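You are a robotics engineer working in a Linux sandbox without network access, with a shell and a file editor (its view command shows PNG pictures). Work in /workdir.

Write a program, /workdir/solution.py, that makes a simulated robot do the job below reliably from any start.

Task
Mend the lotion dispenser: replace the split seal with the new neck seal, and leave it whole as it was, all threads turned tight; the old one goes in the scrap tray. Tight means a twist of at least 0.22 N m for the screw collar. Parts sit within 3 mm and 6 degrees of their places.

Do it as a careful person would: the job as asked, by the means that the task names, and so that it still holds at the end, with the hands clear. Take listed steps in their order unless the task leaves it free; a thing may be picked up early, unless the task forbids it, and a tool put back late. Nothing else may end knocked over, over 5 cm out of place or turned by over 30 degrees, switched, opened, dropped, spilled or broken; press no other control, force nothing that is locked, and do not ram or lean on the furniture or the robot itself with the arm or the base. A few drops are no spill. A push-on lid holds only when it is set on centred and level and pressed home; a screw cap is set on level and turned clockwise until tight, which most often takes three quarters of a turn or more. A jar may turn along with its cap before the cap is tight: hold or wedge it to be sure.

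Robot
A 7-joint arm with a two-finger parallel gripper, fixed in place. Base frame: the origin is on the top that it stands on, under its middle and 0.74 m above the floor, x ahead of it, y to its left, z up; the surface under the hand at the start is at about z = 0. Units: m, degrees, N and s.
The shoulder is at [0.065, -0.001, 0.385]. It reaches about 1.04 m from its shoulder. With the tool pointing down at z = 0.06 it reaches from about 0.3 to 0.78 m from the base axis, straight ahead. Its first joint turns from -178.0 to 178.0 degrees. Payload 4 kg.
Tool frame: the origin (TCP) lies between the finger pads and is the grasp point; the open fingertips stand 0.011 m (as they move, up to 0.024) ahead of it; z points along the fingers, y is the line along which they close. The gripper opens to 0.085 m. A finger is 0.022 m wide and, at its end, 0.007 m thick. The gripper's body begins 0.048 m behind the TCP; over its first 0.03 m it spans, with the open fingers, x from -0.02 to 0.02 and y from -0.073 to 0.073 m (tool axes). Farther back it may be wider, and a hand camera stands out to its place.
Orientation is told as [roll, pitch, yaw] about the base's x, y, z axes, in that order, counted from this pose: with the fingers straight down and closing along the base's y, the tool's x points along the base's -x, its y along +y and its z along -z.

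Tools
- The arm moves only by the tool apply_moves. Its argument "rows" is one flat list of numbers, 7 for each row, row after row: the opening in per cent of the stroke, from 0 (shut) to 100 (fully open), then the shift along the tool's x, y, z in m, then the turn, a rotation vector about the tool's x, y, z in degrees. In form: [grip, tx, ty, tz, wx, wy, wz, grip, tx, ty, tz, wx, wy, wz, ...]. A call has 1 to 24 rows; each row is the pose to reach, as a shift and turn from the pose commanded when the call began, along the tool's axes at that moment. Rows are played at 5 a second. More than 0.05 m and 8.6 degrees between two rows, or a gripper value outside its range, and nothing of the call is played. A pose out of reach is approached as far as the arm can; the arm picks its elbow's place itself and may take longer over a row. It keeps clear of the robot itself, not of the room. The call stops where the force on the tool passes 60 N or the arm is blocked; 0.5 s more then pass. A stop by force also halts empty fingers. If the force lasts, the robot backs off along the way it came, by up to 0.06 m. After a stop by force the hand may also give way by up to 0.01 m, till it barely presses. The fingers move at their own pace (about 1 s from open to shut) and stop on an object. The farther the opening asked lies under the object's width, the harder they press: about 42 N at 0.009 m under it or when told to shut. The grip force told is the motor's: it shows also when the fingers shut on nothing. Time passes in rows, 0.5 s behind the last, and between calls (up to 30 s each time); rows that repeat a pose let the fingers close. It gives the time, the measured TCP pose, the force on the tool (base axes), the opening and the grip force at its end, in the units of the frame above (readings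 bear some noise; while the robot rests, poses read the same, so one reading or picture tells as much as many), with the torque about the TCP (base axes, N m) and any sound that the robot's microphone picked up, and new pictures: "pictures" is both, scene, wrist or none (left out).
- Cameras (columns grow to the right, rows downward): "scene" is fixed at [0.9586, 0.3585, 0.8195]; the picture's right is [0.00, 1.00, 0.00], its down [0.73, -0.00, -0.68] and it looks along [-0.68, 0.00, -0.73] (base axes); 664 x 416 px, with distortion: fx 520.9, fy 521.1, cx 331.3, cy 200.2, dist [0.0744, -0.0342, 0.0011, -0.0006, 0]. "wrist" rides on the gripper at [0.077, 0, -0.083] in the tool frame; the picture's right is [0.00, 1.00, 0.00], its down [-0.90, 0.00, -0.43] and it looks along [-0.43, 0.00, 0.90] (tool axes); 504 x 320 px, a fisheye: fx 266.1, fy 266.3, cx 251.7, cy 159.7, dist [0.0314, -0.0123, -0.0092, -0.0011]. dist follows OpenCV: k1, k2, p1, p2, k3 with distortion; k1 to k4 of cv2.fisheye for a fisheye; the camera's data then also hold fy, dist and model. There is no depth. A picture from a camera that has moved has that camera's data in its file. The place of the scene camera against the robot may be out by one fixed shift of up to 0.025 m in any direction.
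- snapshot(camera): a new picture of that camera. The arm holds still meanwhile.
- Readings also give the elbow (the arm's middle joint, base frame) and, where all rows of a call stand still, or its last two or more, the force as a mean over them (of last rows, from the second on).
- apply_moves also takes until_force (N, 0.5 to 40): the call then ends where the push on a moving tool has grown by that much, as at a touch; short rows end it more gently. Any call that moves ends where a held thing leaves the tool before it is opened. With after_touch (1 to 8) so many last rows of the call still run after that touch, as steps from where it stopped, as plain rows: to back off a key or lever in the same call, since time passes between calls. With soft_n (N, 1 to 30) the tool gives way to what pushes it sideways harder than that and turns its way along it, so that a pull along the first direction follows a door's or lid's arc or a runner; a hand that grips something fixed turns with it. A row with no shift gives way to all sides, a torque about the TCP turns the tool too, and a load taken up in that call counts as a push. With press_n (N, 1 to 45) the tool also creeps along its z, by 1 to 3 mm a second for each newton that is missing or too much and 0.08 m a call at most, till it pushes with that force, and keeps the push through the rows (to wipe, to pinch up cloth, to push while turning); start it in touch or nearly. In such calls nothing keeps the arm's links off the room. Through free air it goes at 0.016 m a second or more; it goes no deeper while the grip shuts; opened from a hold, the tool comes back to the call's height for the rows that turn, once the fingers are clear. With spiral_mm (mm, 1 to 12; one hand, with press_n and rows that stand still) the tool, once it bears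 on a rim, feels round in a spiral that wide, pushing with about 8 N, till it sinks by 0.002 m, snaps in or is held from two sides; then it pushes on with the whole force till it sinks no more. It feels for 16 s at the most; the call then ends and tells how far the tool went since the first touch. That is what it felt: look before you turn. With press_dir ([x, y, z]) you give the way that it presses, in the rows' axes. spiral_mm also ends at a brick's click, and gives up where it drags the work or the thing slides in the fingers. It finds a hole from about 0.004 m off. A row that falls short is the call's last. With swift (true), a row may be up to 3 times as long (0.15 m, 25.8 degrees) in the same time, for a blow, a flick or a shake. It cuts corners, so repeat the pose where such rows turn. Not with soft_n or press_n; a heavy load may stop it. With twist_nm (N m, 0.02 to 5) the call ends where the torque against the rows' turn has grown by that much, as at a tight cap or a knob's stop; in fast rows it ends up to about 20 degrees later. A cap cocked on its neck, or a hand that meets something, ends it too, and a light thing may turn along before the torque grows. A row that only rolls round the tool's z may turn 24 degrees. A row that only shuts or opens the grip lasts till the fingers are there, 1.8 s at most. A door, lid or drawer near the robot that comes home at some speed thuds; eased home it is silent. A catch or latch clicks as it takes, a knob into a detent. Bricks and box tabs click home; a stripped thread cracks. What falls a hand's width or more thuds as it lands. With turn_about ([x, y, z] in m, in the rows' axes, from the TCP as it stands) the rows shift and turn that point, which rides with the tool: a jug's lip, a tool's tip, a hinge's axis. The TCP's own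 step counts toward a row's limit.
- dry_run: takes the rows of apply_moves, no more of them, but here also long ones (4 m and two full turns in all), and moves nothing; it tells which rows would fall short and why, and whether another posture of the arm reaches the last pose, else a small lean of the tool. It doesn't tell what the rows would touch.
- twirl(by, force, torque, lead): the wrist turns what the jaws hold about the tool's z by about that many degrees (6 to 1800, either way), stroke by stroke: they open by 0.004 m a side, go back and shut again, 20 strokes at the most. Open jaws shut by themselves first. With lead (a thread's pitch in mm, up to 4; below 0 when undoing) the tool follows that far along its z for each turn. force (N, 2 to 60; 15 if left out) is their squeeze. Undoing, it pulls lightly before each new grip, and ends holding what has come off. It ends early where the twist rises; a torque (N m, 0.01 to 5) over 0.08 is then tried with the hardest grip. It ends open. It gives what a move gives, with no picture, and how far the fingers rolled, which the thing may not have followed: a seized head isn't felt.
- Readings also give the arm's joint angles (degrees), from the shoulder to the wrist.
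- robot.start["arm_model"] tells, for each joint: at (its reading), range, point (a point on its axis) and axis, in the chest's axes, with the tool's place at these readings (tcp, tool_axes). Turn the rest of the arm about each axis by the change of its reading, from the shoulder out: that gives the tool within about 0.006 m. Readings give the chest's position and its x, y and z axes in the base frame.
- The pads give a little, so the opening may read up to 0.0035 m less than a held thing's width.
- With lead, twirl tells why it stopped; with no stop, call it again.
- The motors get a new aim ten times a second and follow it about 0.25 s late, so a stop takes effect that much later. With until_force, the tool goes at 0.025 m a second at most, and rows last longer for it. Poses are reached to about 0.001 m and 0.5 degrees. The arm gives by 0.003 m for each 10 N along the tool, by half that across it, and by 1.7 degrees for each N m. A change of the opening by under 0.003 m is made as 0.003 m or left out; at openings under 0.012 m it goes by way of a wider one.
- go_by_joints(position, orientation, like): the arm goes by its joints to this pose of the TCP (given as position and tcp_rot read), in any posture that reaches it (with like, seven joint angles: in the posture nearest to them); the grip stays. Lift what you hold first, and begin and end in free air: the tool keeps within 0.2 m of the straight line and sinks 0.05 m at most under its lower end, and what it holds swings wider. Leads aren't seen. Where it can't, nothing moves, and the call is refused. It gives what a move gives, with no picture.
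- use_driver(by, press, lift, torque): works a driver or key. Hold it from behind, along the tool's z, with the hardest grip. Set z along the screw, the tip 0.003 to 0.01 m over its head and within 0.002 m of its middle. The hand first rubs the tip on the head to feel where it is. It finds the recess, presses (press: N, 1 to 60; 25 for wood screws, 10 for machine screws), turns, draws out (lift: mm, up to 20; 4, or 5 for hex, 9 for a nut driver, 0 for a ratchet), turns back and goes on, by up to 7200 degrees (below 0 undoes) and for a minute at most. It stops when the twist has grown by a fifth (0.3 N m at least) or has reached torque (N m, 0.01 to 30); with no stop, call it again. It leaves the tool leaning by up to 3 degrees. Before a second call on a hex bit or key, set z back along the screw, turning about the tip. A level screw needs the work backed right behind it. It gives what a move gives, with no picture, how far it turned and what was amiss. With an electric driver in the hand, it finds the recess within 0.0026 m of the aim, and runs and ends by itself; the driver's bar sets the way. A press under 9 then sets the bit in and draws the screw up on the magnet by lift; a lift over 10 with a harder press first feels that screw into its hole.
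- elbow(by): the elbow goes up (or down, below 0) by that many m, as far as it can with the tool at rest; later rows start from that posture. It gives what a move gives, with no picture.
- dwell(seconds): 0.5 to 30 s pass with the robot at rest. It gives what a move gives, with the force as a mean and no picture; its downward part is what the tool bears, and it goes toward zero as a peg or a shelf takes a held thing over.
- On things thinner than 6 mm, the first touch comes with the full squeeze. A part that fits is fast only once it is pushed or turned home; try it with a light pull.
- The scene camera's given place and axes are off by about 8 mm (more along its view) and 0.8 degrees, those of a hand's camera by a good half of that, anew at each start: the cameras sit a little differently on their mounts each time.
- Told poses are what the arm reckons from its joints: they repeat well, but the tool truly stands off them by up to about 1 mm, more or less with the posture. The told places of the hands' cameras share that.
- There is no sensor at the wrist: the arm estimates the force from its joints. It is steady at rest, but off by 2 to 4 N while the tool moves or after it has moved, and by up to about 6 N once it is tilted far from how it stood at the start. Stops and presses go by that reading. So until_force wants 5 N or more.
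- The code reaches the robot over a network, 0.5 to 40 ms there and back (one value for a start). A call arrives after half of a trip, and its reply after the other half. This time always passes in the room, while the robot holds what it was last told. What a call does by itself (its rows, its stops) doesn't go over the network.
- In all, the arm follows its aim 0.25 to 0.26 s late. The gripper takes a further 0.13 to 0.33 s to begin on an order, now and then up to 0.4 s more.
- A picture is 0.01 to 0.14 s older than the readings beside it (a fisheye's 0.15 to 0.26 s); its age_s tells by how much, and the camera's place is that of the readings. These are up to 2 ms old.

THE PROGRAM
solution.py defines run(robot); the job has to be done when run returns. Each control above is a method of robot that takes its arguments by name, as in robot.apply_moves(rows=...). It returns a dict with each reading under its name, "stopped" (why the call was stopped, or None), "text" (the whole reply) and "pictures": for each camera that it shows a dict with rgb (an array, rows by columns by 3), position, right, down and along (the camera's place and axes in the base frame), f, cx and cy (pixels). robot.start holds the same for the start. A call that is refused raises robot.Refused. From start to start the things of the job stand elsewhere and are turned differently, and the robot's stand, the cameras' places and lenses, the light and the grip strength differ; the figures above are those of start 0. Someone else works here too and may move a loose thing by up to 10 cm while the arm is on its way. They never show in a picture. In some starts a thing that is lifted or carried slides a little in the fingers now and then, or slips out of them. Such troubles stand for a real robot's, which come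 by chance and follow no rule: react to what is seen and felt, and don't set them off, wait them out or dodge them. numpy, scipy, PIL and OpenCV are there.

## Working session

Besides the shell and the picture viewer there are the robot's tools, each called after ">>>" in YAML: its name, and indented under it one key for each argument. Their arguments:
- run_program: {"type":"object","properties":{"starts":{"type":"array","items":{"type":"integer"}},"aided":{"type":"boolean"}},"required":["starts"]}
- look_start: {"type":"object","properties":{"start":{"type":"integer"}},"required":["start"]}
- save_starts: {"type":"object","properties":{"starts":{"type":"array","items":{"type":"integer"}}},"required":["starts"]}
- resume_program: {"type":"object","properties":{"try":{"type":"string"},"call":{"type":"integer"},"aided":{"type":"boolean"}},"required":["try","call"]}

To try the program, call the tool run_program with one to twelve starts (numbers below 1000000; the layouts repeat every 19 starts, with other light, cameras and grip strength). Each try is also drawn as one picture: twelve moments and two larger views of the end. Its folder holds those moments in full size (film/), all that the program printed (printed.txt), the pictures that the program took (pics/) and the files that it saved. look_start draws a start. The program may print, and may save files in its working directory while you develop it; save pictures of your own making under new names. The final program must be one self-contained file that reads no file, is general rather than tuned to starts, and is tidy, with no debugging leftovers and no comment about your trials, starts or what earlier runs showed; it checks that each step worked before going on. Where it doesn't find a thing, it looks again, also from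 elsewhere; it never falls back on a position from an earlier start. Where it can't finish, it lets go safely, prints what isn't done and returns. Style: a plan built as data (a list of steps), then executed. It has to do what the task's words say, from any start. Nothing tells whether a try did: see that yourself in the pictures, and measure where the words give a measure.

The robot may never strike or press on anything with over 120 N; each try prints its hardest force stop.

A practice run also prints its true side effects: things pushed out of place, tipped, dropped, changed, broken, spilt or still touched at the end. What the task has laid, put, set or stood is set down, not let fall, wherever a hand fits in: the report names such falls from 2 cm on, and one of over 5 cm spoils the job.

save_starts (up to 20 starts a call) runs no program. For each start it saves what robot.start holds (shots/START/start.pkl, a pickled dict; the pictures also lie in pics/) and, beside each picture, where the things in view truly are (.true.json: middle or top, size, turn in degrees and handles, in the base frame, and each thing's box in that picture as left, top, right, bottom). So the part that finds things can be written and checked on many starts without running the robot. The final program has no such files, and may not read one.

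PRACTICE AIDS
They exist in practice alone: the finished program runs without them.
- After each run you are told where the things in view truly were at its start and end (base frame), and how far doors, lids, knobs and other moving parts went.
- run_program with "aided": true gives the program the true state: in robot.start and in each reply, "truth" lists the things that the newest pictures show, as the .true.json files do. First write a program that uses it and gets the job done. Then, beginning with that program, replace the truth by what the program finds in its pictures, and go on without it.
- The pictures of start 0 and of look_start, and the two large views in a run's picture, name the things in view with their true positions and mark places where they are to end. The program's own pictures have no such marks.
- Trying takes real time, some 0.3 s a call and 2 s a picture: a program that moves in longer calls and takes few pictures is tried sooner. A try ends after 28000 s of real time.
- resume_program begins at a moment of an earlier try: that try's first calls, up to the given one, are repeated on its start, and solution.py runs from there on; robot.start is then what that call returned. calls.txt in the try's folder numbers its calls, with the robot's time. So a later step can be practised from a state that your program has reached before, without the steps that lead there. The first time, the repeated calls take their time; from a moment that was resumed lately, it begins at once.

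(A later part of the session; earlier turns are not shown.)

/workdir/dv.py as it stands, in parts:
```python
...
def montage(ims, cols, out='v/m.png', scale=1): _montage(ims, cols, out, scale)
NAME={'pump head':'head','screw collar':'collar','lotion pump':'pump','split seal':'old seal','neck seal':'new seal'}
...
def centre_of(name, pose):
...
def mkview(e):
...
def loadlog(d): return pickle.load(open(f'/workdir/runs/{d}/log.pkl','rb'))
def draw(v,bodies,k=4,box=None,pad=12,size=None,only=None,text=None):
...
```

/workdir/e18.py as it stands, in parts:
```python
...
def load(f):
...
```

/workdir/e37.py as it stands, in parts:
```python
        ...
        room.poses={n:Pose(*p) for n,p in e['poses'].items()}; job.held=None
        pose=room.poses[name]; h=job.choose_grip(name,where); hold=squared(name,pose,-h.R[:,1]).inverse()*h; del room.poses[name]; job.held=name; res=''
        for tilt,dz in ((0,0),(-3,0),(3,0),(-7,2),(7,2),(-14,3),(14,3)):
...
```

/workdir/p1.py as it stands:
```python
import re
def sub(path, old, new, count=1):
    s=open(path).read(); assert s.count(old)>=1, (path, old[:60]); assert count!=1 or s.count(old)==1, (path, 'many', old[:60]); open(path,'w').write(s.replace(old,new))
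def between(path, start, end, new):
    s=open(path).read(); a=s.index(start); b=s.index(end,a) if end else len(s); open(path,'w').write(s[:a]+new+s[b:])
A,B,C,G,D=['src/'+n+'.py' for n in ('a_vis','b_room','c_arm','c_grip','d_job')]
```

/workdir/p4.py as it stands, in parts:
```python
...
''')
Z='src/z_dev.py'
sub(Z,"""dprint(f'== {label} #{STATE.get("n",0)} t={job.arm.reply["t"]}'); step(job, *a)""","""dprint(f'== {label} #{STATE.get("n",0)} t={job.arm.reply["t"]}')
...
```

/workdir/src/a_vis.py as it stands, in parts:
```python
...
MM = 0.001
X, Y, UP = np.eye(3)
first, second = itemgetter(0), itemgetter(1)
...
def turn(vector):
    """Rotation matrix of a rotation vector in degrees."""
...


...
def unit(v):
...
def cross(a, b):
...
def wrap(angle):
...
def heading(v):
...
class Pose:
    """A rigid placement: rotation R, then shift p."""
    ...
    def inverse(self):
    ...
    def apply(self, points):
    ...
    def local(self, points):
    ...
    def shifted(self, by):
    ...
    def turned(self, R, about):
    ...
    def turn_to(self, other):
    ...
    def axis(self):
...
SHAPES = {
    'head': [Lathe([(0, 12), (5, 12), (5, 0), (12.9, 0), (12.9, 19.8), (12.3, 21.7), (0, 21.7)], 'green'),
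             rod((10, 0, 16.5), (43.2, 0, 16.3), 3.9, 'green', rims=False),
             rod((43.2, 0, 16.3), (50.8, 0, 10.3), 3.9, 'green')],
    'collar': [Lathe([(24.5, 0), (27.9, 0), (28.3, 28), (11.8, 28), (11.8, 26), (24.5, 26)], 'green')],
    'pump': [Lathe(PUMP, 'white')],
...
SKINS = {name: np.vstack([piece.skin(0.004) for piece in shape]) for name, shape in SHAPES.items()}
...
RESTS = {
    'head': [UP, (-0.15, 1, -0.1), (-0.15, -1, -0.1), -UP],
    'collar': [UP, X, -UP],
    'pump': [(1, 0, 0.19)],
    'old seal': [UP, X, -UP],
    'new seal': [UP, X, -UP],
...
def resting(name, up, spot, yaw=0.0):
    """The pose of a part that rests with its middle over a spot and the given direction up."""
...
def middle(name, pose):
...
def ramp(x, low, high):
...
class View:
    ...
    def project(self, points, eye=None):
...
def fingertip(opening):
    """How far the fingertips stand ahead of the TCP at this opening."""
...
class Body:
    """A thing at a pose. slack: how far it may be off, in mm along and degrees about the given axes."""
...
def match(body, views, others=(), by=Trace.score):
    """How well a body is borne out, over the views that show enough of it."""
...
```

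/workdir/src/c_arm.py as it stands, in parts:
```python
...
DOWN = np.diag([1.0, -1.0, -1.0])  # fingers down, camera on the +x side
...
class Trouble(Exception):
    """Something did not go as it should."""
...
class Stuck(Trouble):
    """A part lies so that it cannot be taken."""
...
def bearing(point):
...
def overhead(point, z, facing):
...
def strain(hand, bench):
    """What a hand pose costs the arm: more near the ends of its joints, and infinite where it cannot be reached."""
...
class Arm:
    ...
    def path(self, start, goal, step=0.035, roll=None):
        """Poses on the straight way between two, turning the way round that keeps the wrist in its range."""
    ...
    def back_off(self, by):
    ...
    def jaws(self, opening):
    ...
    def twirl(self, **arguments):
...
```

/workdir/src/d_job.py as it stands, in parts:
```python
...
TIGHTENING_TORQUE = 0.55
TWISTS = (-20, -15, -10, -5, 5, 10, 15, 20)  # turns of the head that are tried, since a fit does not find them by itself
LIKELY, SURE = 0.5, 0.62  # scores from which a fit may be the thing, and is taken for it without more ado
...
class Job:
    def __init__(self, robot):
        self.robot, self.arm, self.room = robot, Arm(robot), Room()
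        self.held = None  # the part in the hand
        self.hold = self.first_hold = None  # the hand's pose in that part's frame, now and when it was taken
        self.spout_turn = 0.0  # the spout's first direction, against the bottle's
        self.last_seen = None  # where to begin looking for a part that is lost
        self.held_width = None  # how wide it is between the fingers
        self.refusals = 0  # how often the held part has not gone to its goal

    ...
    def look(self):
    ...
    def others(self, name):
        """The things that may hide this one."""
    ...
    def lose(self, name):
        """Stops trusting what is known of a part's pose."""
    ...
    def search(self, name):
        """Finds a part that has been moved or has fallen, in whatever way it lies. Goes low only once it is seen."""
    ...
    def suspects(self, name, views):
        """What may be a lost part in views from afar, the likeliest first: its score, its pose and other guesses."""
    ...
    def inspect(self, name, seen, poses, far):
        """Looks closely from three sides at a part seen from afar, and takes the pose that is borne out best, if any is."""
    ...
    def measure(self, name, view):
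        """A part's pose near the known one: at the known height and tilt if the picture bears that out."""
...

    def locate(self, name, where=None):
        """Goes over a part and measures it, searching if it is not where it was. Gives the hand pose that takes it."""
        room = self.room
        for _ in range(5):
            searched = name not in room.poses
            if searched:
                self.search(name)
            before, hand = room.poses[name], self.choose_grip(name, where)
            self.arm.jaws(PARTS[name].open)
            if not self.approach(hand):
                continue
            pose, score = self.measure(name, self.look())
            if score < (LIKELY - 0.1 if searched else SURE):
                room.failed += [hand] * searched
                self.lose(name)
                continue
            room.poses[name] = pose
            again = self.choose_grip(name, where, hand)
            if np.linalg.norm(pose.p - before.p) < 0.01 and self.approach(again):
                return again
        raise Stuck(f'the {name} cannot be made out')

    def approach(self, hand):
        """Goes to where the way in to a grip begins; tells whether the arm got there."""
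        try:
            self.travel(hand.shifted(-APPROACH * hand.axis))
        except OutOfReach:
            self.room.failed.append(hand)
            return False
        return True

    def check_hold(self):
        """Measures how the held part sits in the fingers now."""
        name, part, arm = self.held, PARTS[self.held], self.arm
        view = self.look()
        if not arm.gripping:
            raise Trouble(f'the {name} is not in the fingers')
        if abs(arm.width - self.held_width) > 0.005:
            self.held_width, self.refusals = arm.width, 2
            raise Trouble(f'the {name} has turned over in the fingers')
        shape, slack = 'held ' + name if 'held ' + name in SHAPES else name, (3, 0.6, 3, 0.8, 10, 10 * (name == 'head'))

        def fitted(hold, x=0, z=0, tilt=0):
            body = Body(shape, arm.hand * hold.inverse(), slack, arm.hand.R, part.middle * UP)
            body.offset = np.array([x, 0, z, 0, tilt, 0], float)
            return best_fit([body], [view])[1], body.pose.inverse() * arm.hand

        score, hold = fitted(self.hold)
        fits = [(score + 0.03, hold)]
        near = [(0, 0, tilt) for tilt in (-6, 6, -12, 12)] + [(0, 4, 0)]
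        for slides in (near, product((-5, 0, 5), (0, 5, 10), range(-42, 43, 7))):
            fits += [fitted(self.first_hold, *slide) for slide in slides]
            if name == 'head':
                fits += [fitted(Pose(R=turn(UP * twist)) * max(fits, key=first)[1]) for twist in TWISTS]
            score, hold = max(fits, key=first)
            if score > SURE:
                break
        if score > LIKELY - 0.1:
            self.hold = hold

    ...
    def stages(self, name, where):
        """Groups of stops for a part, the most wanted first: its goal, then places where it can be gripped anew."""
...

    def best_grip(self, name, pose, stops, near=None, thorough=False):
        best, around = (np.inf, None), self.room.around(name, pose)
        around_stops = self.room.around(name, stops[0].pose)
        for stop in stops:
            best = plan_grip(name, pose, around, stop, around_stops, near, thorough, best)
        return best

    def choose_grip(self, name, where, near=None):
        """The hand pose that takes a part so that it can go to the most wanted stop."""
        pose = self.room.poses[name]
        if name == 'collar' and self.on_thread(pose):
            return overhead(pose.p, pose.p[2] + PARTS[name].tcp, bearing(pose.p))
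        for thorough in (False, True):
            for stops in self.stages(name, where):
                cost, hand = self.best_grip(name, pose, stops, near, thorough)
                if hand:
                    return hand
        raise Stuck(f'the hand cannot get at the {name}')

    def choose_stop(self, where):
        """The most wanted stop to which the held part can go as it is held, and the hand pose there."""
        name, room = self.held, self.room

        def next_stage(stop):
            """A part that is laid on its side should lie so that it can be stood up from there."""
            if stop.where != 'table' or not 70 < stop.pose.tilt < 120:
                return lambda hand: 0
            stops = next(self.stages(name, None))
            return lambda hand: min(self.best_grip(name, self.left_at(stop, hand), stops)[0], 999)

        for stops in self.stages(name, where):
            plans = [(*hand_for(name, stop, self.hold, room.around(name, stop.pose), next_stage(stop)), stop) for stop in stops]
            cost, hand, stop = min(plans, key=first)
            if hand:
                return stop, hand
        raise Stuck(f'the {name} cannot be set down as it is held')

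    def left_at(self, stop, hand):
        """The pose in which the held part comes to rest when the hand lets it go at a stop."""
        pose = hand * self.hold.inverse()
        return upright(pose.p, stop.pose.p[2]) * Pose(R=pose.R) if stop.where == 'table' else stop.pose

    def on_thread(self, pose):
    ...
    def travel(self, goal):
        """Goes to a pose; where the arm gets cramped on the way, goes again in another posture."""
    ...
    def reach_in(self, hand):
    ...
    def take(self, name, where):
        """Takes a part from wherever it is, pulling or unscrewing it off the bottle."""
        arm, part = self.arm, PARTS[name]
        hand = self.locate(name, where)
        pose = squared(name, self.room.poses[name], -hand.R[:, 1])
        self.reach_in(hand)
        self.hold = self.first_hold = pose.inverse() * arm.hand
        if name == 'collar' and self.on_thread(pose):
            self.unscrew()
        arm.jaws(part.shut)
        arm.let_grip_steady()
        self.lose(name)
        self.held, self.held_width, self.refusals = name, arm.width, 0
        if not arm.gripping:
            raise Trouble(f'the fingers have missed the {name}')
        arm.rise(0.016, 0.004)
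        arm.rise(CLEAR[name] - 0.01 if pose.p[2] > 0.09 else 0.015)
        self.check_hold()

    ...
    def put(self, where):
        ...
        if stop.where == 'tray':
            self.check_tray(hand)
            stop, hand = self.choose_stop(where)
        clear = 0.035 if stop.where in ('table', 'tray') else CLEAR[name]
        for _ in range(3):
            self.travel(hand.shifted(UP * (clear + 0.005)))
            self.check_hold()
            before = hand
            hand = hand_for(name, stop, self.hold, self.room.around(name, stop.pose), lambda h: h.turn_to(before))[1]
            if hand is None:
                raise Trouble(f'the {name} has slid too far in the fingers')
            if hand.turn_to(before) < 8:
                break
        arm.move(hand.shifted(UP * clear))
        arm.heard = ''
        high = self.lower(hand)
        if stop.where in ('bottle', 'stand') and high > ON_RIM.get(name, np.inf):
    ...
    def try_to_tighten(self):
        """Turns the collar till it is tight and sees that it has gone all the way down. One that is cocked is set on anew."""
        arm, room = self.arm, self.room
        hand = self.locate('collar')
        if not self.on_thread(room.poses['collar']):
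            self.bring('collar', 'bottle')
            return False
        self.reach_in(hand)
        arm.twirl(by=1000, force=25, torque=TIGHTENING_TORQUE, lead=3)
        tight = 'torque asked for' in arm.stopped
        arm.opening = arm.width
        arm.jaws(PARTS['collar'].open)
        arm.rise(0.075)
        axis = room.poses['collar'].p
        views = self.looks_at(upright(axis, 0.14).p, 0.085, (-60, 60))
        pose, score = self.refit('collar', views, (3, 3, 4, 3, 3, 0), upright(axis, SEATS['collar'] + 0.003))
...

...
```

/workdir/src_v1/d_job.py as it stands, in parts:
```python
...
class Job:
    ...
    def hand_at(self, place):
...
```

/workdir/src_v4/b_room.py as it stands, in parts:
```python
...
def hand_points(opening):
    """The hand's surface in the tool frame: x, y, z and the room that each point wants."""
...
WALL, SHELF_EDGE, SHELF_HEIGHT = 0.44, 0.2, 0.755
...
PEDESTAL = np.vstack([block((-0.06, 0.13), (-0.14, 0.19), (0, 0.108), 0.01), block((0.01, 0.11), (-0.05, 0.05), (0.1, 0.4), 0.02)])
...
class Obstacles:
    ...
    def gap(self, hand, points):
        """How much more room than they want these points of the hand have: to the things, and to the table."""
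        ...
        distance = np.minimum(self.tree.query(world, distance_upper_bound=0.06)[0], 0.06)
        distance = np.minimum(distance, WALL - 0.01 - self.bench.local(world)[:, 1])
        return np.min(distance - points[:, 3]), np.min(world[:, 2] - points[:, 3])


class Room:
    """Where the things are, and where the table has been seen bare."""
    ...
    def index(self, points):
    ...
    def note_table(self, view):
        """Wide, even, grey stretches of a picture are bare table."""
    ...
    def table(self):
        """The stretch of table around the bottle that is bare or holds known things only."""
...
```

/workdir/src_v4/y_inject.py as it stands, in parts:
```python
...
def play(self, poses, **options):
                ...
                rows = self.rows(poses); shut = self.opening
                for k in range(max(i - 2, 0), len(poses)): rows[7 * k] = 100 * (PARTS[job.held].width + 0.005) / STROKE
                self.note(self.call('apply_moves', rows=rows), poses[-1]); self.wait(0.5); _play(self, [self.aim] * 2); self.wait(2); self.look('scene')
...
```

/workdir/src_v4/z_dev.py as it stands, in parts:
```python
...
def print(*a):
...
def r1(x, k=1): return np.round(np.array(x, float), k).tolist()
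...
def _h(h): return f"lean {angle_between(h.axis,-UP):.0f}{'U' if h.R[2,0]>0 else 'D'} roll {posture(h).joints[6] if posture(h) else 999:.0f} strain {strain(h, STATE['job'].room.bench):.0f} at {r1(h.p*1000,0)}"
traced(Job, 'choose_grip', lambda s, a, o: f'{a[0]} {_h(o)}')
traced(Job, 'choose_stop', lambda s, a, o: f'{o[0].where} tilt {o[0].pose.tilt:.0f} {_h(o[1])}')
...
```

View /workdir/runs/035_start214/film.png

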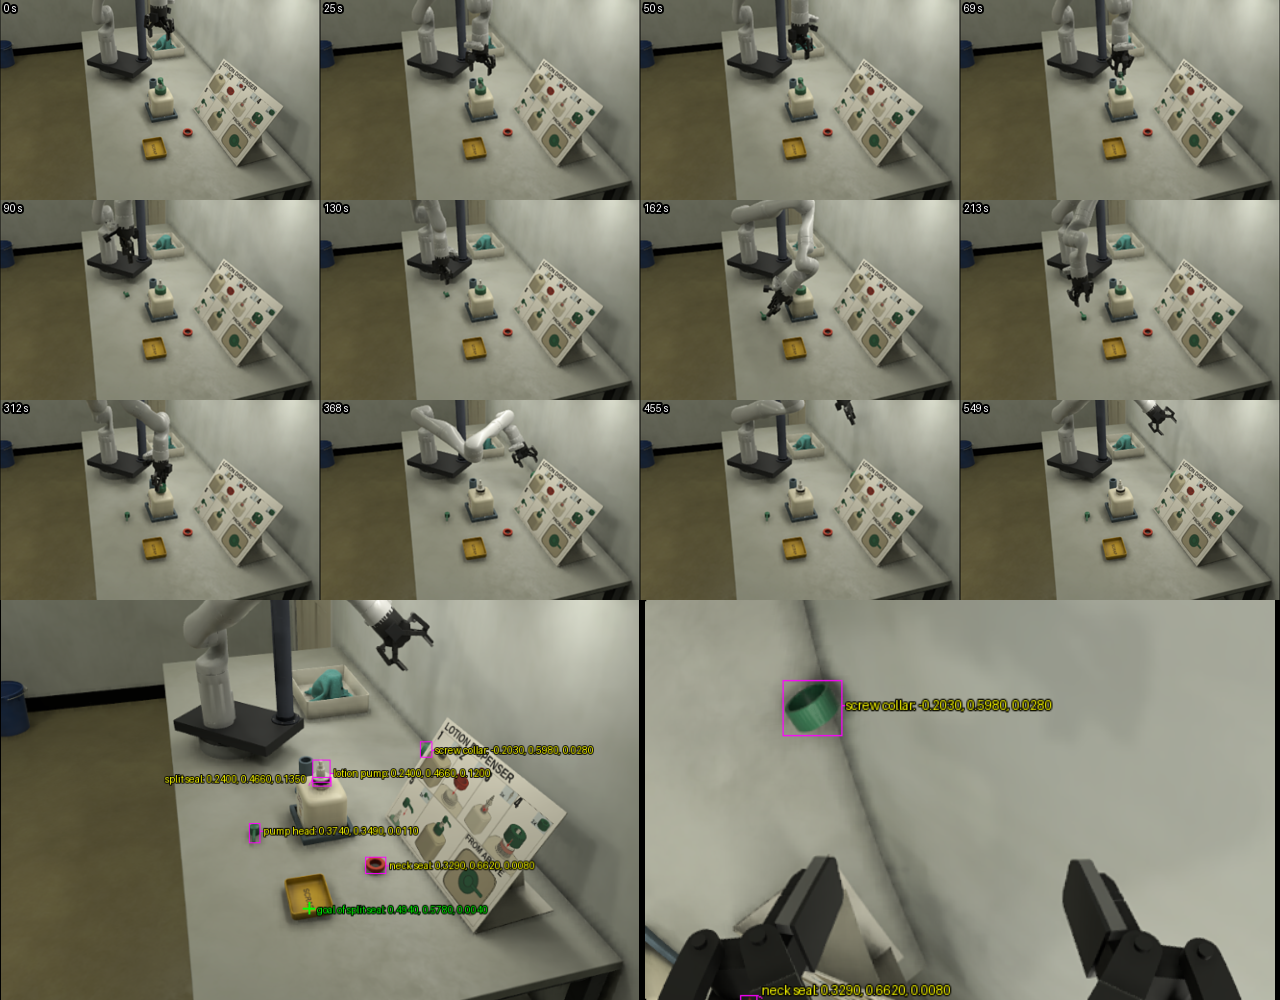

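```bash
cd /workdir && cat > e38.py <<'EOF'
from dv import *
L=loadlog('035_start221'); ims=[]
for i in (21,22,23,24,25,26):
    v=mkview(L[i]); t=v.truth.get('old seal'); c=np.array([0.323,0.612,0.02]); px=v.project(c[None])[0].astype(int); r=30 if i<24 else 75
    box=[max(px[0]-r,0),max(px[1]-r,0),px[0]+r,px[1]+r]
    ims.append(draw(v,[],box=box,size=(400,400),text=f'{i} {v.tag}'))
print(t)
montage(ims,3)
EOF
python3 e38.py
```

```text
{'name': 'split seal', 'centre': [0.323, 0.612, 0.02], 'size': [0.045, 0.045, 0.016], 'yaw': 13.0, 'tilt': 61, 'foot_top_z': [-0.007, 0.048]}
```

View /workdir/v/m.png

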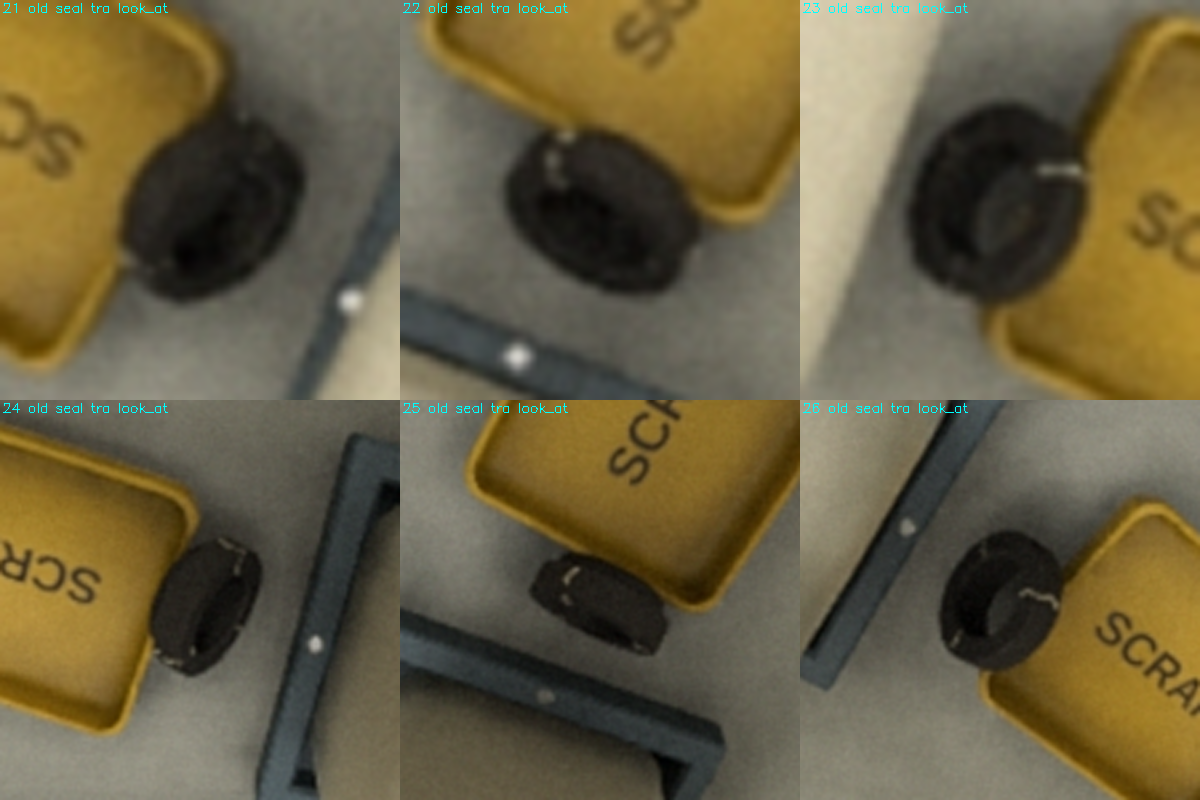

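```bash
cd /workdir && cp -r src src_v5 && cat > src/c_grip.py <<'EOF'


# ---------------------------------------------------------------- ways to grip

# A place to grip a part by: a stretch of a frame's z axis, the middle of a plain grip on it and the height of the TCP
# in that grip; the part's width there, the opening that clears it and the opening that holds it.
Handle = namedtuple('Handle', 'low high middle tcp width open shut frame cost', defaults=(Pose(), 0))
PARTS = {
    'head': Handle(0.0, 0.020, 0.012, 0.0265, 0.026, 0.050, 0.0),
    'collar': Handle(0.0, 0.028, 0.019, 0.029, 0.056, 0.075, 0.0),
    'pump': Handle(0.003, 0.027, 0.018, 0.033, 0.022, 0.050, 0.0),
    'old seal': Handle(0.006, 0.0156, 0.012, 0.0298, 0.045, 0.057, 0.039),
    'new seal': Handle(0.006, 0.0156, 0.012, 0.0298, 0.045, 0.057, 0.040),
}


def spare(frame, low, high, width, cost, shut=0.0):
    return Handle(low, high, (low + high) / 2, (low + high) / 2 + 0.016, width, width + 0.018, shut, frame, cost)


# Other handles, by which a part can at least be laid elsewhere.
RADIAL, TANGENTIAL = np.column_stack([Y, UP, X]), np.column_stack([-X, UP, Y])
SEAL_RIM = spare(Pose((0.016, 0, 0.0078), TANGENTIAL), -0.008, 0.008, 0.0156, 45, 0.010)
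SPARES = {
    'head': [spare(Pose(0.011 * UP, RADIAL), -0.011, 0.011, 0.022, 25), spare(Pose(0.0164 * UP, RADIAL), 0.022, 0.044, 0.008, 42)],
    'collar': [spare(Pose((0.025, 0, 0.014), TANGENTIAL), -0.011, 0.011, 0.028, 35)],
    'pump': [spare(Pose(), -0.037, 0.0, 0.026, 34), spare(Pose(), -0.075, -0.049, 0.008, 56), spare(Pose(), -0.095, -0.073, 0.008, 67)],
    'old seal': [SEAL_RIM],
    'new seal': [SEAL_RIM],
}
APPROACH, TIP_ROOM, MOST_LEAN = 0.045, 0.002, 66

# The ways in which a part rests on the table, the best first. For each, its tilt there and then the tilts from which
# it tips into that rest by itself.
SEAL_TILTS = [(0, 25, 45, 65), (90,), (180,)]
TILTS = {'head': [(0, 10, 20), (100, 115), (180,)], 'collar': [(0, 20, 35, 55), (90,), (180,)], 'pump': [(79,)],
         'old seal': SEAL_TILTS, 'new seal': SEAL_TILTS}

# A pose in which a part may be let go: on what, how far the hand may lean there, how far above it the part may be,
# and what choosing it costs.
Stop = namedtuple('Stop', 'where pose lean drop cost', defaults=(0.0, 0))
# A hold is the hand's pose in the frame of the part that it has. Holds are many of them, as arrays.
Holds = namedtuple('Holds', 'handle p R cost family')
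Grip = namedtuple('Grip', 'cost hand hold handle', defaults=(None, None, None))


def hold_families(skin, handle, twists):
    """Holds whose pads close across a handle, with their costs. Those that differ only by a shift come as one family."""
    def contact(points):
        inside = np.minimum(0.011 - abs(points[..., 0]), tip - points[..., 2])
        return ramp(inside, 0, 0.004).sum(-1)

    tip, plain = fingertip(handle.width), Pose(handle.tcp * UP, DOWN)
    line, skin = np.arange(handle.low, handle.high, MM)[:, None] * UP, handle.frame.local(skin)
    shifts = np.mgrid[-15:16:3, 0:1, -6:1:3].reshape(3, -1).T * MM
    for twist, lean in product(twists, range(-180, 180, 5)):
        hold = plain.turned(turn(UP * twist) @ turn(Y * lean), handle.middle * UP)
        firm = np.minimum(contact(hold.local(line) - shifts[:, None]) / contact(plain.local(line)), 1)
        x, y, z = np.moveaxis(hold.local(skin) - shifts[:, None], -1, 0)
        beside = np.where((abs(y) > handle.width / 2 + 0.002) & (z < tip + 0.0025), abs(x) - 0.011, 1).min(1)
        cost = 60 * (1 - firm) + 20 * ramp(-beside, -0.006, -0.002) + np.linalg.norm(shifts, axis=1) / MM + min(abs(twist), 30)
        good = (beside > 0.0025) & (z.min(1) > -0.042) & (firm > 0.33)
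        yield [(handle.frame * hold * Pose(shifts[i]), handle.cost + cost[i]) for i in np.flatnonzero(good)]


@lru_cache
def holds_on(name, handle):
    """All holds on a part by one handle. A round part's are not spun about its axis."""
    twists = range(-180, 180, 180 * 2 if name != 'head' else 90 if handle.cost else 15)
    families = hold_families(SKINS[name], handle, twists if name == 'head' else [0])
    found = [(hold.p, hold.R, cost, index) for index, family in enumerate(families) for hold, cost in family]
    return Holds(handle, *map(np.array, zip(*found)))


@lru_cache
def hand_corners(handle):
    """The outermost points of the hand, open and shut on a handle, in the tool frame."""
    points = np.vstack([hand_points(opening) for opening in (handle.open, handle.width)])
    points = points[:, :3] + (points[:, 3:] - MM) * unit(points[:, :3] * [1, 1, 0])
    return points[ConvexHull(points).vertices]


def lean_and_room(handle, pose, holds):
    """For holds on a part at a pose: how far the hand leans, and how high its lowest point is over the table."""
    up = pose.R[2] @ holds.R
    lowest = pose.p[2] + holds.p @ pose.R[2] + (up @ hand_corners(handle).T).min(-1)
    return np.degrees(np.arccos(np.clip(-up[..., 2], -1, 1))), lowest


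def serves(stop, holds):
    """Whether holds will do for a stop: a part that has to be fitted must be held across its upper end."""
    x, y, z = np.moveaxis(holds.p + 0.013 * holds.R[..., 2], -1, 0)
    return (z > 0) & (np.hypot(x, y) < 0.022) & (abs(holds.R[..., 2, 1]) < 0.3) | (stop.where in ('table', 'tray'))


def lean_cost(lean):
    return lean * (1 + lean / 40)


def awkwardness(hand, handle, obstacles):
    """What a hand pose costs for the arm and for want of room; infinite where it cannot be."""
    back = hand.shifted(-APPROACH * hand.axis)
    cost = max(strain(pose, obstacles.bench) for pose in (hand, back, hand.shifted(0.12 * UP)))
    aside = min(obstacles.gap(pose, hand_points(handle.open))[0] for pose in (hand, back)) if cost < np.inf else 0
    cost += 60 * sum(np.linalg.norm(hand.p - bad.p) < 0.015 and hand.turn_to(bad) < 20 for bad in obstacles.failed)
    return cost + 1000 * max(0.015 - aside, 0) if aside > 0 else np.inf


def hand_for(name, handle, hold, stop, obstacles, further=lambda hand: 0):
    """The cost and pose of the best hand that has a part at a stop in a given hold, counting any further costs."""
    lean, room = lean_and_room(handle, stop.pose, hold)
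    drop = max(TIP_ROOM - room, 0)
    if lean > stop.lean + 8 or drop > stop.drop + 0.003 or not serves(stop, hold):
        return np.inf, None
    hands = [(stop.pose * hold).shifted(drop * UP)]
    if name != 'head' or stop.where != 'bottle':
        pivot = middle(name, stop.pose)
        ahead = bearing(pivot) - 90 - heading(hands[0].R[:, 1])
        hands = [hands[0].turned(turn(UP * (ahead + angle)), pivot) for angle in range(-180, 180, 15)]
    best = np.inf, None
    for cost, hand in sorted(((awkwardness(hand, handle, obstacles), hand) for hand in hands), key=first):
        if cost < best[0]:
            best = min(best, (cost + further(hand), hand), key=first)
    return best[0] + lean_cost(lean) + 4 * drop / MM + stop.cost, best[1]


def spun_poses(name, pose):
    """The poses that a part has as well as this one, since it is round."""
    if name == 'head':
        return [pose]
    level = unit(cross(UP, pose.axis)) if 4 < pose.tilt < 176 else turn(UP * bearing(pose.p)) @ Y
    x = unit(cross(level, pose.axis))
    squared = Pose(pose.p, np.column_stack([x, cross(pose.axis, x), pose.axis]))
    return [squared * Pose(R=turn(UP * angle)) for angle in range(0, 360, 15)]


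def plan_grip(name, holds, pose, around, stop, around_stop, near, thorough, best):
    """The cheapest grip that takes a part at a pose and can bring it to a stop, or else the best one so far.
    Tries the best hold of each family, or a few of each."""
    lean, room = lean_and_room(holds.handle, stop.pose, holds)
    drop = np.maximum(TIP_ROOM - room, 0)
    at_best = lean_cost(lean) + 4 * drop / MM + stop.cost
    base = np.where((lean <= stop.lean) & (drop <= stop.drop) & serves(stop, holds), holds.cost + at_best, np.inf)
    options, at_stop = [], {}
    for spun in spun_poses(name, pose):
        lean, room = lean_and_room(holds.handle, spun, holds)
        bound = np.where((lean <= MOST_LEAN) & (room >= TIP_ROOM), base + lean_cost(lean), np.inf)
        order = np.argsort(bound)[:np.isfinite(bound).sum()]
        kinds = holds.family[order] * 4 + (order % 4 if thorough else 0)
        options += [(bound[i], i, spun) for i in order[np.unique(kinds, return_index=True)[1]]]
    for bound, i, spun in sorted(options, key=first):
        if bound >= best.cost:
            break
        hold = Pose(holds.p[i], holds.R[i])
        hand = spun * hold
        cost = bound + awkwardness(hand, holds.handle, around) + (hand.turn_to(near) / 6 if near else 0)
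        if cost < best.cost:
            if i not in at_stop:
                at_stop[i] = hand_for(name, holds.handle, hold, stop, around_stop)[0] - at_best[i]
            best = min(best, Grip(cost + at_stop[i], hand, hold, holds.handle), key=first)
    return best
EOF
cat > p12.py <<'EOF'
from p1 import *
sub(G, """    twists = range(-180, 180, 180 * 2 if name != 'head' else 90 if handle.cost else 15)
    families = hold_families(SKINS[name], handle, twists if name == 'head' else [0])
""", """    twists = range(-180, 180, 15 if handle is PARTS[name] else 90) if name == 'head' else [0]
    families = hold_families(SKINS[name], handle, twists)
""")
sub(D, """        self.held = None  # the part in the hand
""", """        self.held = self.handle = None  # the part in the hand, and by what it is held
""")
between(D, "    def locate(self", "    def check_hold(self", '''    def locate(self, name, where=None):
        """Goes over a part and measures it, searching if it is not where it was. Gives the grip that takes it."""
        room = self.room
        for _ in range(5):
            searched = name not in room.poses
            if searched:
                self.search(name)
            before, grip = room.poses[name], self.choose_grip(name, where)
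            if not self.approach(grip):
                continue
            pose, score = self.measure(name, self.look())
            if score < (LIKELY - 0.1 if searched else SURE):
                room.failed += [grip.hand] * searched
                self.lose(name)
                continue
            room.poses[name] = pose
            grip = self.choose_grip(name, where, grip.hand)
            if np.linalg.norm(pose.p - before.p) < 0.01 and self.approach(grip):
                return grip
        raise Stuck(f'the {name} cannot be made out')

    def approach(self, grip):
        """Goes to where the way in to a grip begins; tells whether the arm got there."""
        self.arm.jaws(grip.handle.open)
        try:
            self.travel(grip.hand.shifted(-APPROACH * grip.hand.axis))
        except OutOfReach:
            self.room.failed.append(grip.hand)
            return False
        return True

''')
sub(D, "        name, part, arm = self.held, PARTS[self.held], self.arm\n", "        name, handle, arm = self.held, self.handle, self.arm\n")
sub(D, """        shape, slack = 'held ' + name if 'held ' + name in SHAPES else name, (3, 0.6, 3, 0.8, 10, 10 * (name == 'head'))
""", """        shape = 'held ' + name if 'held ' + name in SHAPES and handle is not SEAL_RIM else name
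        slack = 3, 0.6, 3, 0.8, 10, 10 * (name == 'head')
""")
sub(D, "slack, arm.hand.R, part.middle * UP)", "slack, arm.hand.R, handle.frame.apply(handle.middle * UP))")
between(D, "    def best_grip(self", "    def choose_stop(self", '''    def best_grip(self, name, pose, stops, near=None, thorough=False):
        best, around, around_stops = Grip(np.inf), self.room.around(name, pose), self.room.around(name, stops[0].pose)
        for handle, stop in product([PARTS[name], *SPARES[name]], stops):
            best = plan_grip(name, holds_on(name, handle), pose, around, stop, around_stops, near, thorough, best)
        return best

    def choose_grip(self, name, where, near=None):
        """The grip that takes a part so that it can go to the most wanted stop."""
        pose = self.room.poses[name]
        if name == 'collar' and self.on_thread(pose):
            hand = overhead(pose.p, pose.p[2] + PARTS[name].tcp, bearing(pose.p))
            return Grip(0, hand, Pose(PARTS[name].tcp * UP, DOWN), PARTS[name])
        for thorough in (False, True):
            for stops in self.stages(name, where):
                grip = self.best_grip(name, pose, stops, near, thorough)
                if grip.hand:
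                    return grip
        raise Stuck(f'the hand cannot get at the {name}')

''')
sub(D, "self.left_at(stop, hand), stops)[0], 999)", "self.left_at(stop, hand), stops).cost, 999)")
sub(D, """            plans = [(*hand_for(name, stop, self.hold, room.around(name, stop.pose), next_stage(stop)), stop) for stop in stops]
""", """            plans = [(*self.hand_at(stop, next_stage(stop)), stop) for stop in stops]
""")
sub(D, "        name, room = self.held, self.room\n\n        def next_stage", "        name = self.held\n\n        def next_stage")
sub(D, "    def left_at(self", '''    def hand_at(self, stop, further):
        return hand_for(self.held, self.handle, self.hold, stop, self.room.around(self.held, stop.pose), further)

    def left_at(self''')
sub(D, "hand = hand_for(name, stop, self.hold, self.room.around(name, stop.pose), lambda h: h.turn_to(before))[1]", "_, hand = self.hand_at(stop, before.turn_to)")
sub(D, """        arm, part = self.arm, PARTS[name]
        hand = self.locate(name, where)
        pose = squared(name, self.room.poses[name], -hand.R[:, 1])
        self.reach_in(hand)
        self.hold = self.first_hold = pose.inverse() * arm.hand
""", """        arm, grip = self.arm, self.locate(name, where)
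        pose = grip.hand * grip.hold.inverse()
        self.reach_in(grip.hand)
        self.hold = self.first_hold = pose.inverse() * arm.hand
""")
sub(D, "        arm.jaws(part.shut)\n", "        arm.jaws(grip.handle.shut)\n")
sub(D, "self.held, self.held_width, self.refusals = name, arm.width, 0", "self.held, self.handle, self.held_width, self.refusals = name, grip.handle, arm.width, 0")
sub(D, """        arm.jaws(PARTS[name].open)
        arm.back_off(APPROACH)""", """        arm.jaws(self.handle.open)
        arm.back_off(APPROACH)""")
sub(D, """        hand = self.locate('collar')
""", """        grip = self.locate('collar')
""")
sub(D, """        self.reach_in(hand)
        arm.twirl(by=1000""", """        self.reach_in(grip.hand)
        arm.twirl(by=1000""")
sub('src/z_dev.py', "lambda s, a, o: f'{a[0]} {_h(o)}')", "lambda s, a, o: f'{a[0]} w{o.handle.width*1000:.0f} {_h(o.hand)}')")
sub('src/y_inject.py', "PARTS[job.held].width", "job.handle.width")
sub('e37.py', "h=job.choose_grip(name,where); hold=squared(name,pose,-h.R[:,1]).inverse()*h;", "g=job.choose_grip(name,where); h,hold,job.handle=g.hand,g.hold,g.handle;")
EOF
python3 p12.py && sed -n '/def recover/,/def keep_at/p' src/d_job.py && cat > e28.py <<'EOF'
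# offline grip coverage: run name where N [near|wall|far]
from dv import *
from collections import Counter
run,name,where,N,mode=sys.argv[1],sys.argv[2],sys.argv[3],int(sys.argv[4]),sys.argv[5]
log=loadlog(run); V=[mkview(e) for e in log[:7]]
job=Job.__new__(Job); job.room=room=Room(); job.held=None; job.spout_turn=0
for v in V[:6]: v.camera=V[6].camera; room.note_table(v)
room.bench=V[6].poses['nest']
if mode!='near':
    for e in log[7:]:
        if e['tag'].endswith('look_at') and not e['held']: room.note_table(mkview(e))
base={n:Pose(*p) for n,p in [e for e in log if e['tag'].startswith((name+' '+where)[:12])][0]['poses'].items()}
exec(sys.argv[6] if len(sys.argv)>6 else "")
rng=np.random.default_rng(1); bad=[]; good=[]; T=0
while len(bad)+len(good)<N:
    room.poses=dict(base); room.poses.pop(name,None)
    uv=np.array([rng.normal(-0.08 if name=='pump' else 0,0.08),rng.normal(0,0.08),0]) if mode=='near' else np.array([rng.uniform(-.35,-0.02),0.4,0]) if mode=='wall' else np.array([rng.uniform(-.45,.45),rng.uniform(-.33,.4),0])
    ups=RESTS[name]; pose=resting(name,ups[rng.integers(len(ups))] if mode!='wall' or name!='collar' else X,room.bench.apply(uv),rng.uniform(0,360))
    if mode=='wall': pose=pose.shifted(room.bench.R[:,1]*(WALL-0.002-room.bench.local(pose.apply(SKINS[name]))[:,1].max()))
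    skin=pose.apply(SKINS[name]); q=room.bench.local(skin)
    if ((abs(q[:,0])<0.079)&(abs(q[:,1])<0.069)).any(): continue
    oth=np.vstack([p.apply(SKINS[n]) for n,p in room.poses.items()]+[PEDESTAL])
    if cKDTree(oth).query(skin)[0].min()<0.003 or mode!='wall' and not room.table()[room.index(skin)].all(): continue
    room.poses[name]=pose; t0=time.time()
    d=(r1(uv[:2]*1000,0),round(pose.tilt),round(wrap(heading(pose.axis)-room.bench.yaw)))
    try:
        g=job.choose_grip(name,where); job.held=name; job.hold,job.handle=g.hold,g.handle; del room.poses[name]
        st,hp=job.choose_stop(where); good.append((st.where,round(st.pose.tilt),round(g.handle.width*1000)))
    except Trouble as e: bad.append((d,str(e)[:14]))
    job.held=None; T=max(T,time.time()-t0)
print(run,name,mode,'bad',len(bad),'of',N,dict(Counter(good)),'maxT',round(T,1)); print('   ',bad[:12])
EOF
python3 e37.py 034_start311 034_start313; python3 e28.py 035_start214 collar table 10 wall & python3 e28.py 035_start218 collar table 10 wall; wait
```

```text
    def recover(self, name, trouble):
        """After trouble: lets things come to rest, and frees the hand unless it still has the part."""
        arm = self.arm
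        if isinstance(trouble, Blocked):
            self.room.bumps.append(arm.hand.apply(hand_points(arm.opening)[:, :3]))
        arm.wait(3)
        if self.held and arm.gripping:
            self.refusals += 1
            return
        self.held, self.last_seen = None, arm.hand.p
        self.lose(name)
        arm.jaws(max(arm.opening, PARTS[name].open))
        with suppress(OutOfReach):
            arm.follow(arm.aim.shifted(-APPROACH * arm.aim.axis), 0.02)

    def keep_at(self, name, attempt):
start311 [0.45, 0.06] heat0 colt0 pums10...b... oldt0 newb0 pumb10 colb0 heab0
start313 [0.17, 0.54] heat0 colt0 pums0 oldt15....t.t newb0 pumb0 colb0 heab0
035_start218 collar wall bad 3 of 10 {('table', 0, 56): 3, ('table', 55, 28): 3, ('table', 35, 56): 1} maxT 4.1
    [(([-181.0, 400.0], 90, 117), 'the hand canno'), (([-302.0, 400.0], 90, 116), 'the hand canno'), (([-241.0, 400.0], 90, 59), 'the hand canno')]
035_start214 collar wall bad 5 of 10 {('table', 0, 56): 3, ('table', 55, 28): 2} maxT 5.1
    [(([-181.0, 400.0], 90, 117), 'the hand canno'), (([-302.0, 400.0], 90, 116), 'the hand canno'), (([-101.0, 400.0], 90, -31), 'the hand canno'), (([-241.0, 400.0], 90, 59), 'the hand canno'), (([-250.0, 400.0], 90, -62), 'the hand canno')]
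```

```bash
cd /workdir && sed -i 's/WALL - 0.01 - self.bench.local/WALL - 0.003 - self.bench.local/' src/b_room.py && (python3 e28.py 035_start214 collar table 24 wall & python3 e28.py 035_start218 collar table 24 wall; wait)
```

```text
035_start218 collar wall bad 4 of 24 {('table', 55, 56): 2, ('table', 0, 56): 8, ('table', 55, 28): 7, ('table', 90, 56): 2, ('table', 35, 56): 1} maxT 7.4
    [(([-241.0, 400.0], 90, 59), 'the hand canno'), (([-33.0, 400.0], 90, 36), 'the hand canno'), (([-144.0, 400.0], 90, 54), 'the hand canno'), (([-181.0, 400.0], 90, 46), 'the hand canno')]
035_start214 collar wall bad 7 of 24 {('table', 90, 56): 3, ('table', 0, 56): 8, ('table', 55, 28): 4, ('table', 35, 56): 1, ('table', 180, 56): 1} maxT 9.2
    [(([-101.0, 400.0], 90, -31), 'the hand canno'), (([-241.0, 400.0], 90, 59), 'the hand canno'), (([-190.0, 400.0], 90, 128), 'the hand canno'), (([-33.0, 400.0], 90, 36), 'the hand canno'), (([-297.0, 400.0], 90, 124), 'the hand canno'), (([-144.0, 400.0], 90, 55), 'the hand canno'), (([-181.0, 400.0], 90, 46), 'the hand canno')]
```

```bash
cd /workdir && cat > p13.py <<'EOF'
from p1 import *
sub(D, """        for thorough in (False, True):
            for stops in self.stages(name, where):
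                grip = self.best_grip(name, pose, stops, near, thorough)
""", """        for thorough, askew in [(False, 0)] + [(True, angle) for angle in ASKEW]:
            for stops in self.stages(name, where):
                grip = self.best_grip(name, pose.turned(turn(UP * askew), middle(name, pose)), stops, near, thorough)
""")
sub(D, "TWISTS = (", "ASKEW = (0, 15, -15, 25, -25)  # in a tight spot the closing fingers may turn a part square by so much\nTWISTS = (")
sub(D, """        self.held, self.handle, self.held_width, self.refusals = name, grip.handle, arm.width, 0
        if not arm.gripping:
            raise Trouble(f'the fingers have missed the {name}')
""", """        if not arm.gripping or abs(arm.width - grip.handle.width) > 0.008:
            raise Trouble(f'the fingers have not got the {name} as they should')
        self.held, self.held_width, self.refusals = name, arm.width, 0
""")
sub(D, """        self.held = self.handle = None  # the part in the hand, and by what it is held
""", """        self.handle = PARTS['head']  # the handle that the fingers last went for
        self.held = None  # the part in the hand
""")
sub(D, """        self.arm.jaws(grip.handle.open)
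        try:""", """        self.handle = grip.handle
        self.arm.jaws(grip.handle.open)
        try:""")
sub(D, "arm.jaws(max(arm.opening, PARTS[name].open))", "arm.jaws(max(arm.opening, self.handle.open))")
EOF
python3 p13.py; (python3 e28.py 035_start214 collar table 24 wall & python3 e28.py 035_start218 collar table 24 wall; wait); (python3 e28.py 035_start213 collar table 12 wall & python3 e28.py 035_start213 "new seal" bottle 12 wall; wait)
```

```text
035_start218 collar wall bad 0 of 24 {('table', 55, 56): 5, ('table', 0, 56): 8, ('table', 55, 28): 7, ('table', 90, 56): 3, ('table', 35, 56): 1} maxT 7.8
    []
035_start214 collar wall bad 0 of 24 {('table', 90, 56): 5, ('table', 0, 56): 8, ('table', 55, 28): 6, ('table', 55, 56): 2, ('table', 35, 56): 1, ('table', 180, 56): 2} maxT 18.3
    []
035_start213 new seal wall bad 1 of 12 {('table', 65, 45): 5, ('table', 25, 45): 2, ('bottle', 0, 45): 3, ('table', 65, 16): 1} maxT 40.7
    [(([-283.0, 400.0], 0, -1), 'the hand canno')]
035_start213 collar wall bad 1 of 12 {('table', 55, 28): 6, ('table', 0, 56): 3, ('table', 90, 56): 1, ('table', 35, 56): 1} maxT 20.5
    [(([-302.0, 400.0], 90, 161), 'the hand canno')]
```

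```bash
cd /workdir && cat e32.py | head -40; cat > e39.py <<'EOF'
# extract inspect cases (aided runs) -> v/cases.pkl
from dv import *
import os
cases=[]
for run in sorted(os.listdir('runs')):
    if int(run[:3])<25 or not os.path.exists(f'runs/{run}/log.pkl'): continue
    try: L=loadlog(run)
    except Exception: continue
    if len(L)<8 or not L[7].get('truth') or 'nest' not in L[7]['poses']: continue
    i=7; truth={}; n0=len(cases)
    def names(e): return set(e['poses'])
    groups=[]
    for i in range(7,len(L)):
        e=L[i]
        for t in e.get('truth') or []: truth[NAME.get(t['name'],t['name'])]=t
        e['T']=dict(truth)
    i=8
    while i<len(L):
        e=L[i]
        if e['tag'].endswith('look_at') and L[i-1]['tag'].endswith('look_at') and not e['held']:
            name=[n for n in PARTS if e['tag'].startswith(n)]
            if name and name[0] in e['poses'] and (name[0] not in L[i-1]['poses']):
                name=name[0]; j=i
                while j<len(L) and L[j]['tag'].endswith('look_at') and name in L[j]['poses'] and np.allclose(L[j]['poses'][name][0],e['poses'][name][0]): j+=1
                far=[k for k in range(max(i-3,0),i) if L[k]['tag'].endswith('look_at') and name not in L[k]['poses']]
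                cases.append(dict(run=run,name=name,far=[L[k] for k in far],close=L[i:j],first=L[:7],truth=L[j-1]['T'].get(name),i=i)); i=j; continue
        i+=1
    for c in cases[n0:]: pickle.dump(c,open(f'v/cases/{run}_{c["i"]:03d}.pkl','wb')); c.clear()
print(len(cases))
EOF
mkdir -p v/cases; python3 e39.py; du -sh v/cases; df -h /workdir | tail -1
```

```text
from dv import *
for run in sys.argv[1:]:
  log=loadlog(run)
  job=Job.__new__(Job); job.room=room=Room(); job.held=None; job.spout_turn=0
  cam=mkview(log[7]).camera; room.bench=Pose(*log[7]['poses']['nest']); n=0
  for i,e in enumerate(log):
    if e['cam']!='wrist': continue
    if e['p'][2]>0.2 and not e['held']:
        v=mkview(e); v.camera=cam; room.note_table(v)
    hi=lambda j: j>6 and log[j]['cam']=='wrist' and 'look_at' in log[j]['tag'] and log[j]['p'][2]>0.3
    if hi(i) and hi(i-1) and hi(i-2) and not hi(i-3) and n<6:
        views=[mkview(log[j]) for j in (i-2,i-1,i)]; room.poses=dict(views[0].poses)
        name=[m for m in PARTS if m not in room.poses][0]; t=[v.truth[name] for v in views if name in v.truth]; n+=1
        t0=time.time(); S=job.suspects(name,views)
        print(run[-3:],i,name,t and (t[0]['centre'],t[0]['tilt']),'%.0fs'%(time.time()-t0),[(round(s,2),round(np.linalg.norm(centre_of(name,p)-t[0]['centre'])*1000) if t else r1(p.p,2),round(p.tilt)) for s,p,_ in S])
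101
611M	v/cases
/dev/vda        252G  5.9G   76G   8% /
```

```bash
cd /workdir && cat > e40.py <<'EOF'
# offline inspect test over cases: e40.py part nparts [filter]
from dv import *
import os
part,nparts=int(sys.argv[1]),int(sys.argv[2])
for f in sorted(glob.glob('v/cases/*'+(sys.argv[3] if len(sys.argv)>3 else '')+'*.pkl'))[part::nparts]:
    c=pickle.load(open(f,'rb')); name=c['name']
    if not c['far'] or not c['truth']: continue
    job=Job.__new__(Job); job.room=room=Room(); job.held=None; job.spout_turn=0
    far=[mkview(e) for e in c['far']]; close=[mkview(e) for e in c['close']]
    room.poses=dict(far[0].poses); room.bench=room.poses['nest']; seen=close[0].poses[name]
    for e in c['first'][:6]: v=mkview(e); v.camera=far[0].camera; room.note_table(v)
    for v in far: room.note_table(v)
    cache=f.replace('cases','sus')
    if os.path.exists(cache) and not os.environ.get('FRESH'): S=[(s,Pose(*p),[Pose(*q) for q in qs]) for s,p,qs in pickle.load(open(cache,'rb'))]
    else:
        S=job.suspects(name,far); pickle.dump([(s,(p.p,p.R),[(q.p,q.R) for q in qs]) for s,p,qs in S],open(cache,'wb'))
    S=[s for s in S if np.linalg.norm(middle(name,s[1])-middle(name,seen))<0.04]
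    t=c['truth']; real=np.linalg.norm(centre_of(name,seen)-t['centre'])<0.05
    if not S: print(f[8:-4],name,'real' if real else 'ghost','no suspect',flush=True); continue
    job.looks_at=lambda *a: close; t0=time.time()
    ok=job.inspect(name,S[0][1],S[0][2],far)
    if ok:
        p=room.poses[name]; err=np.linalg.norm(centre_of(name,p)-t['centre'])*1000; sc=match(Body(name,p),close,job.others(name))
        flag='' if real and err<4.5 and abs(p.tilt-t['tilt'])<8 else 'BAD'
        print(f[8:-4],name,'real' if real else 'ghost',f'far {S[0][0]:.2f} sc {sc:.2f} err {err:.0f} tilt {p.tilt:.0f}/{t["tilt"]} {time.time()-t0:.0f}s',flag,flush=True)
    else: print(f[8:-4],name,'real' if real else 'ghost',f'far {S[0][0]:.2f} rejected','BAD'*bool(real),flush=True)
EOF
mkdir -p v/sus; export OMP_NUM_THREADS=1; (python3 e40.py 0 2 > v/i0.txt 2>&1 & python3 e40.py 1 2 > v/i1.txt 2>&1; wait); sort v/i0.txt v/i1.txt > v/base.txt; cut -c1-110 v/base.txt
```

```text
Still running in the background as job /tmp/bash_jobs.1000/4ddc303857a9 (pid 7517).
```

```bash
cd /workdir && grep -c . v/base.txt; grep -E "BAD|ghost|no suspect" v/base.txt | cut -c1-110; echo; grep real v/base.txt | grep " sc " | awk '{for(i=1;i<=NF;i++) if($i=="sc") s=$(i+1); n=($2=="old"||$2=="new")?$2:$2; a[n]=a[n]" "s} END{for(k in a) print k, a[k]}'
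```

```text
101
031_start203_033 pump ghost no suspect
031_start203_148 pump ghost no suspect
031_start203_157 pump ghost no suspect
031_start203_166 pump ghost no suspect
031_start203_175 pump ghost no suspect
031_start206_020 pump ghost no suspect
031_start206_029 pump ghost no suspect
031_start206_038 pump ghost no suspect
031_start206_047 pump ghost no suspect
031_start206_055 pump ghost no suspect
031_start206_064 pump ghost no suspect
031_start206_073 pump ghost no suspect
031_start206_082 pump ghost no suspect
031_start206_091 pump ghost no suspect
031_start212_020 pump ghost no suspect
031_start212_029 pump ghost no suspect
031_start212_038 pump ghost no suspect
031_start212_047 pump ghost no suspect
031_start212_056 pump ghost no suspect
031_start212_065 pump ghost no suspect
031_start212_074 pump ghost no suspect
035_start214_048 collar real far 0.64 rejected BAD
035_start221_024 old seal real far 0.76 rejected BAD
035_start221_033 old seal ghost far 0.58 sc 0.58 err 275 tilt 86/61 4s BAD
035_start221_043 old seal real far 0.69 rejected BAD
035_start221_049 old seal ghost far 0.59 rejected 
035_start221_055 old seal ghost far 0.60 rejected 
035_start221_067 old seal ghost far 0.53 rejected 
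035_start221_076 old seal ghost far 0.55 rejected 

new  0.98 0.97 0.91 0.93 0.98
pump  0.89 0.91 0.86 0.86 0.90 0.89 0.90 0.90 0.89 0.89 0.92 0.90 0.88 0.91 0.80 0.89 0.91 0.87 0.89 0.80 0.91 0.85 0.79 0.92 0.82 0.88 0.91 0.92
old  0.87 0.75 0.83 0.70 0.92
head  0.98 0.90 0.96 0.96 0.97 0.93 0.96 0.97 0.97 0.83 0.92 0.95 0.95 0.96 0.93 0.95 0.96 0.95 0.93 0.88 0.95
collar  0.92 0.89 0.88 0.88 0.94 0.86 0.82 0.83 0.81 0.86 0.72 0.84 0.91
```

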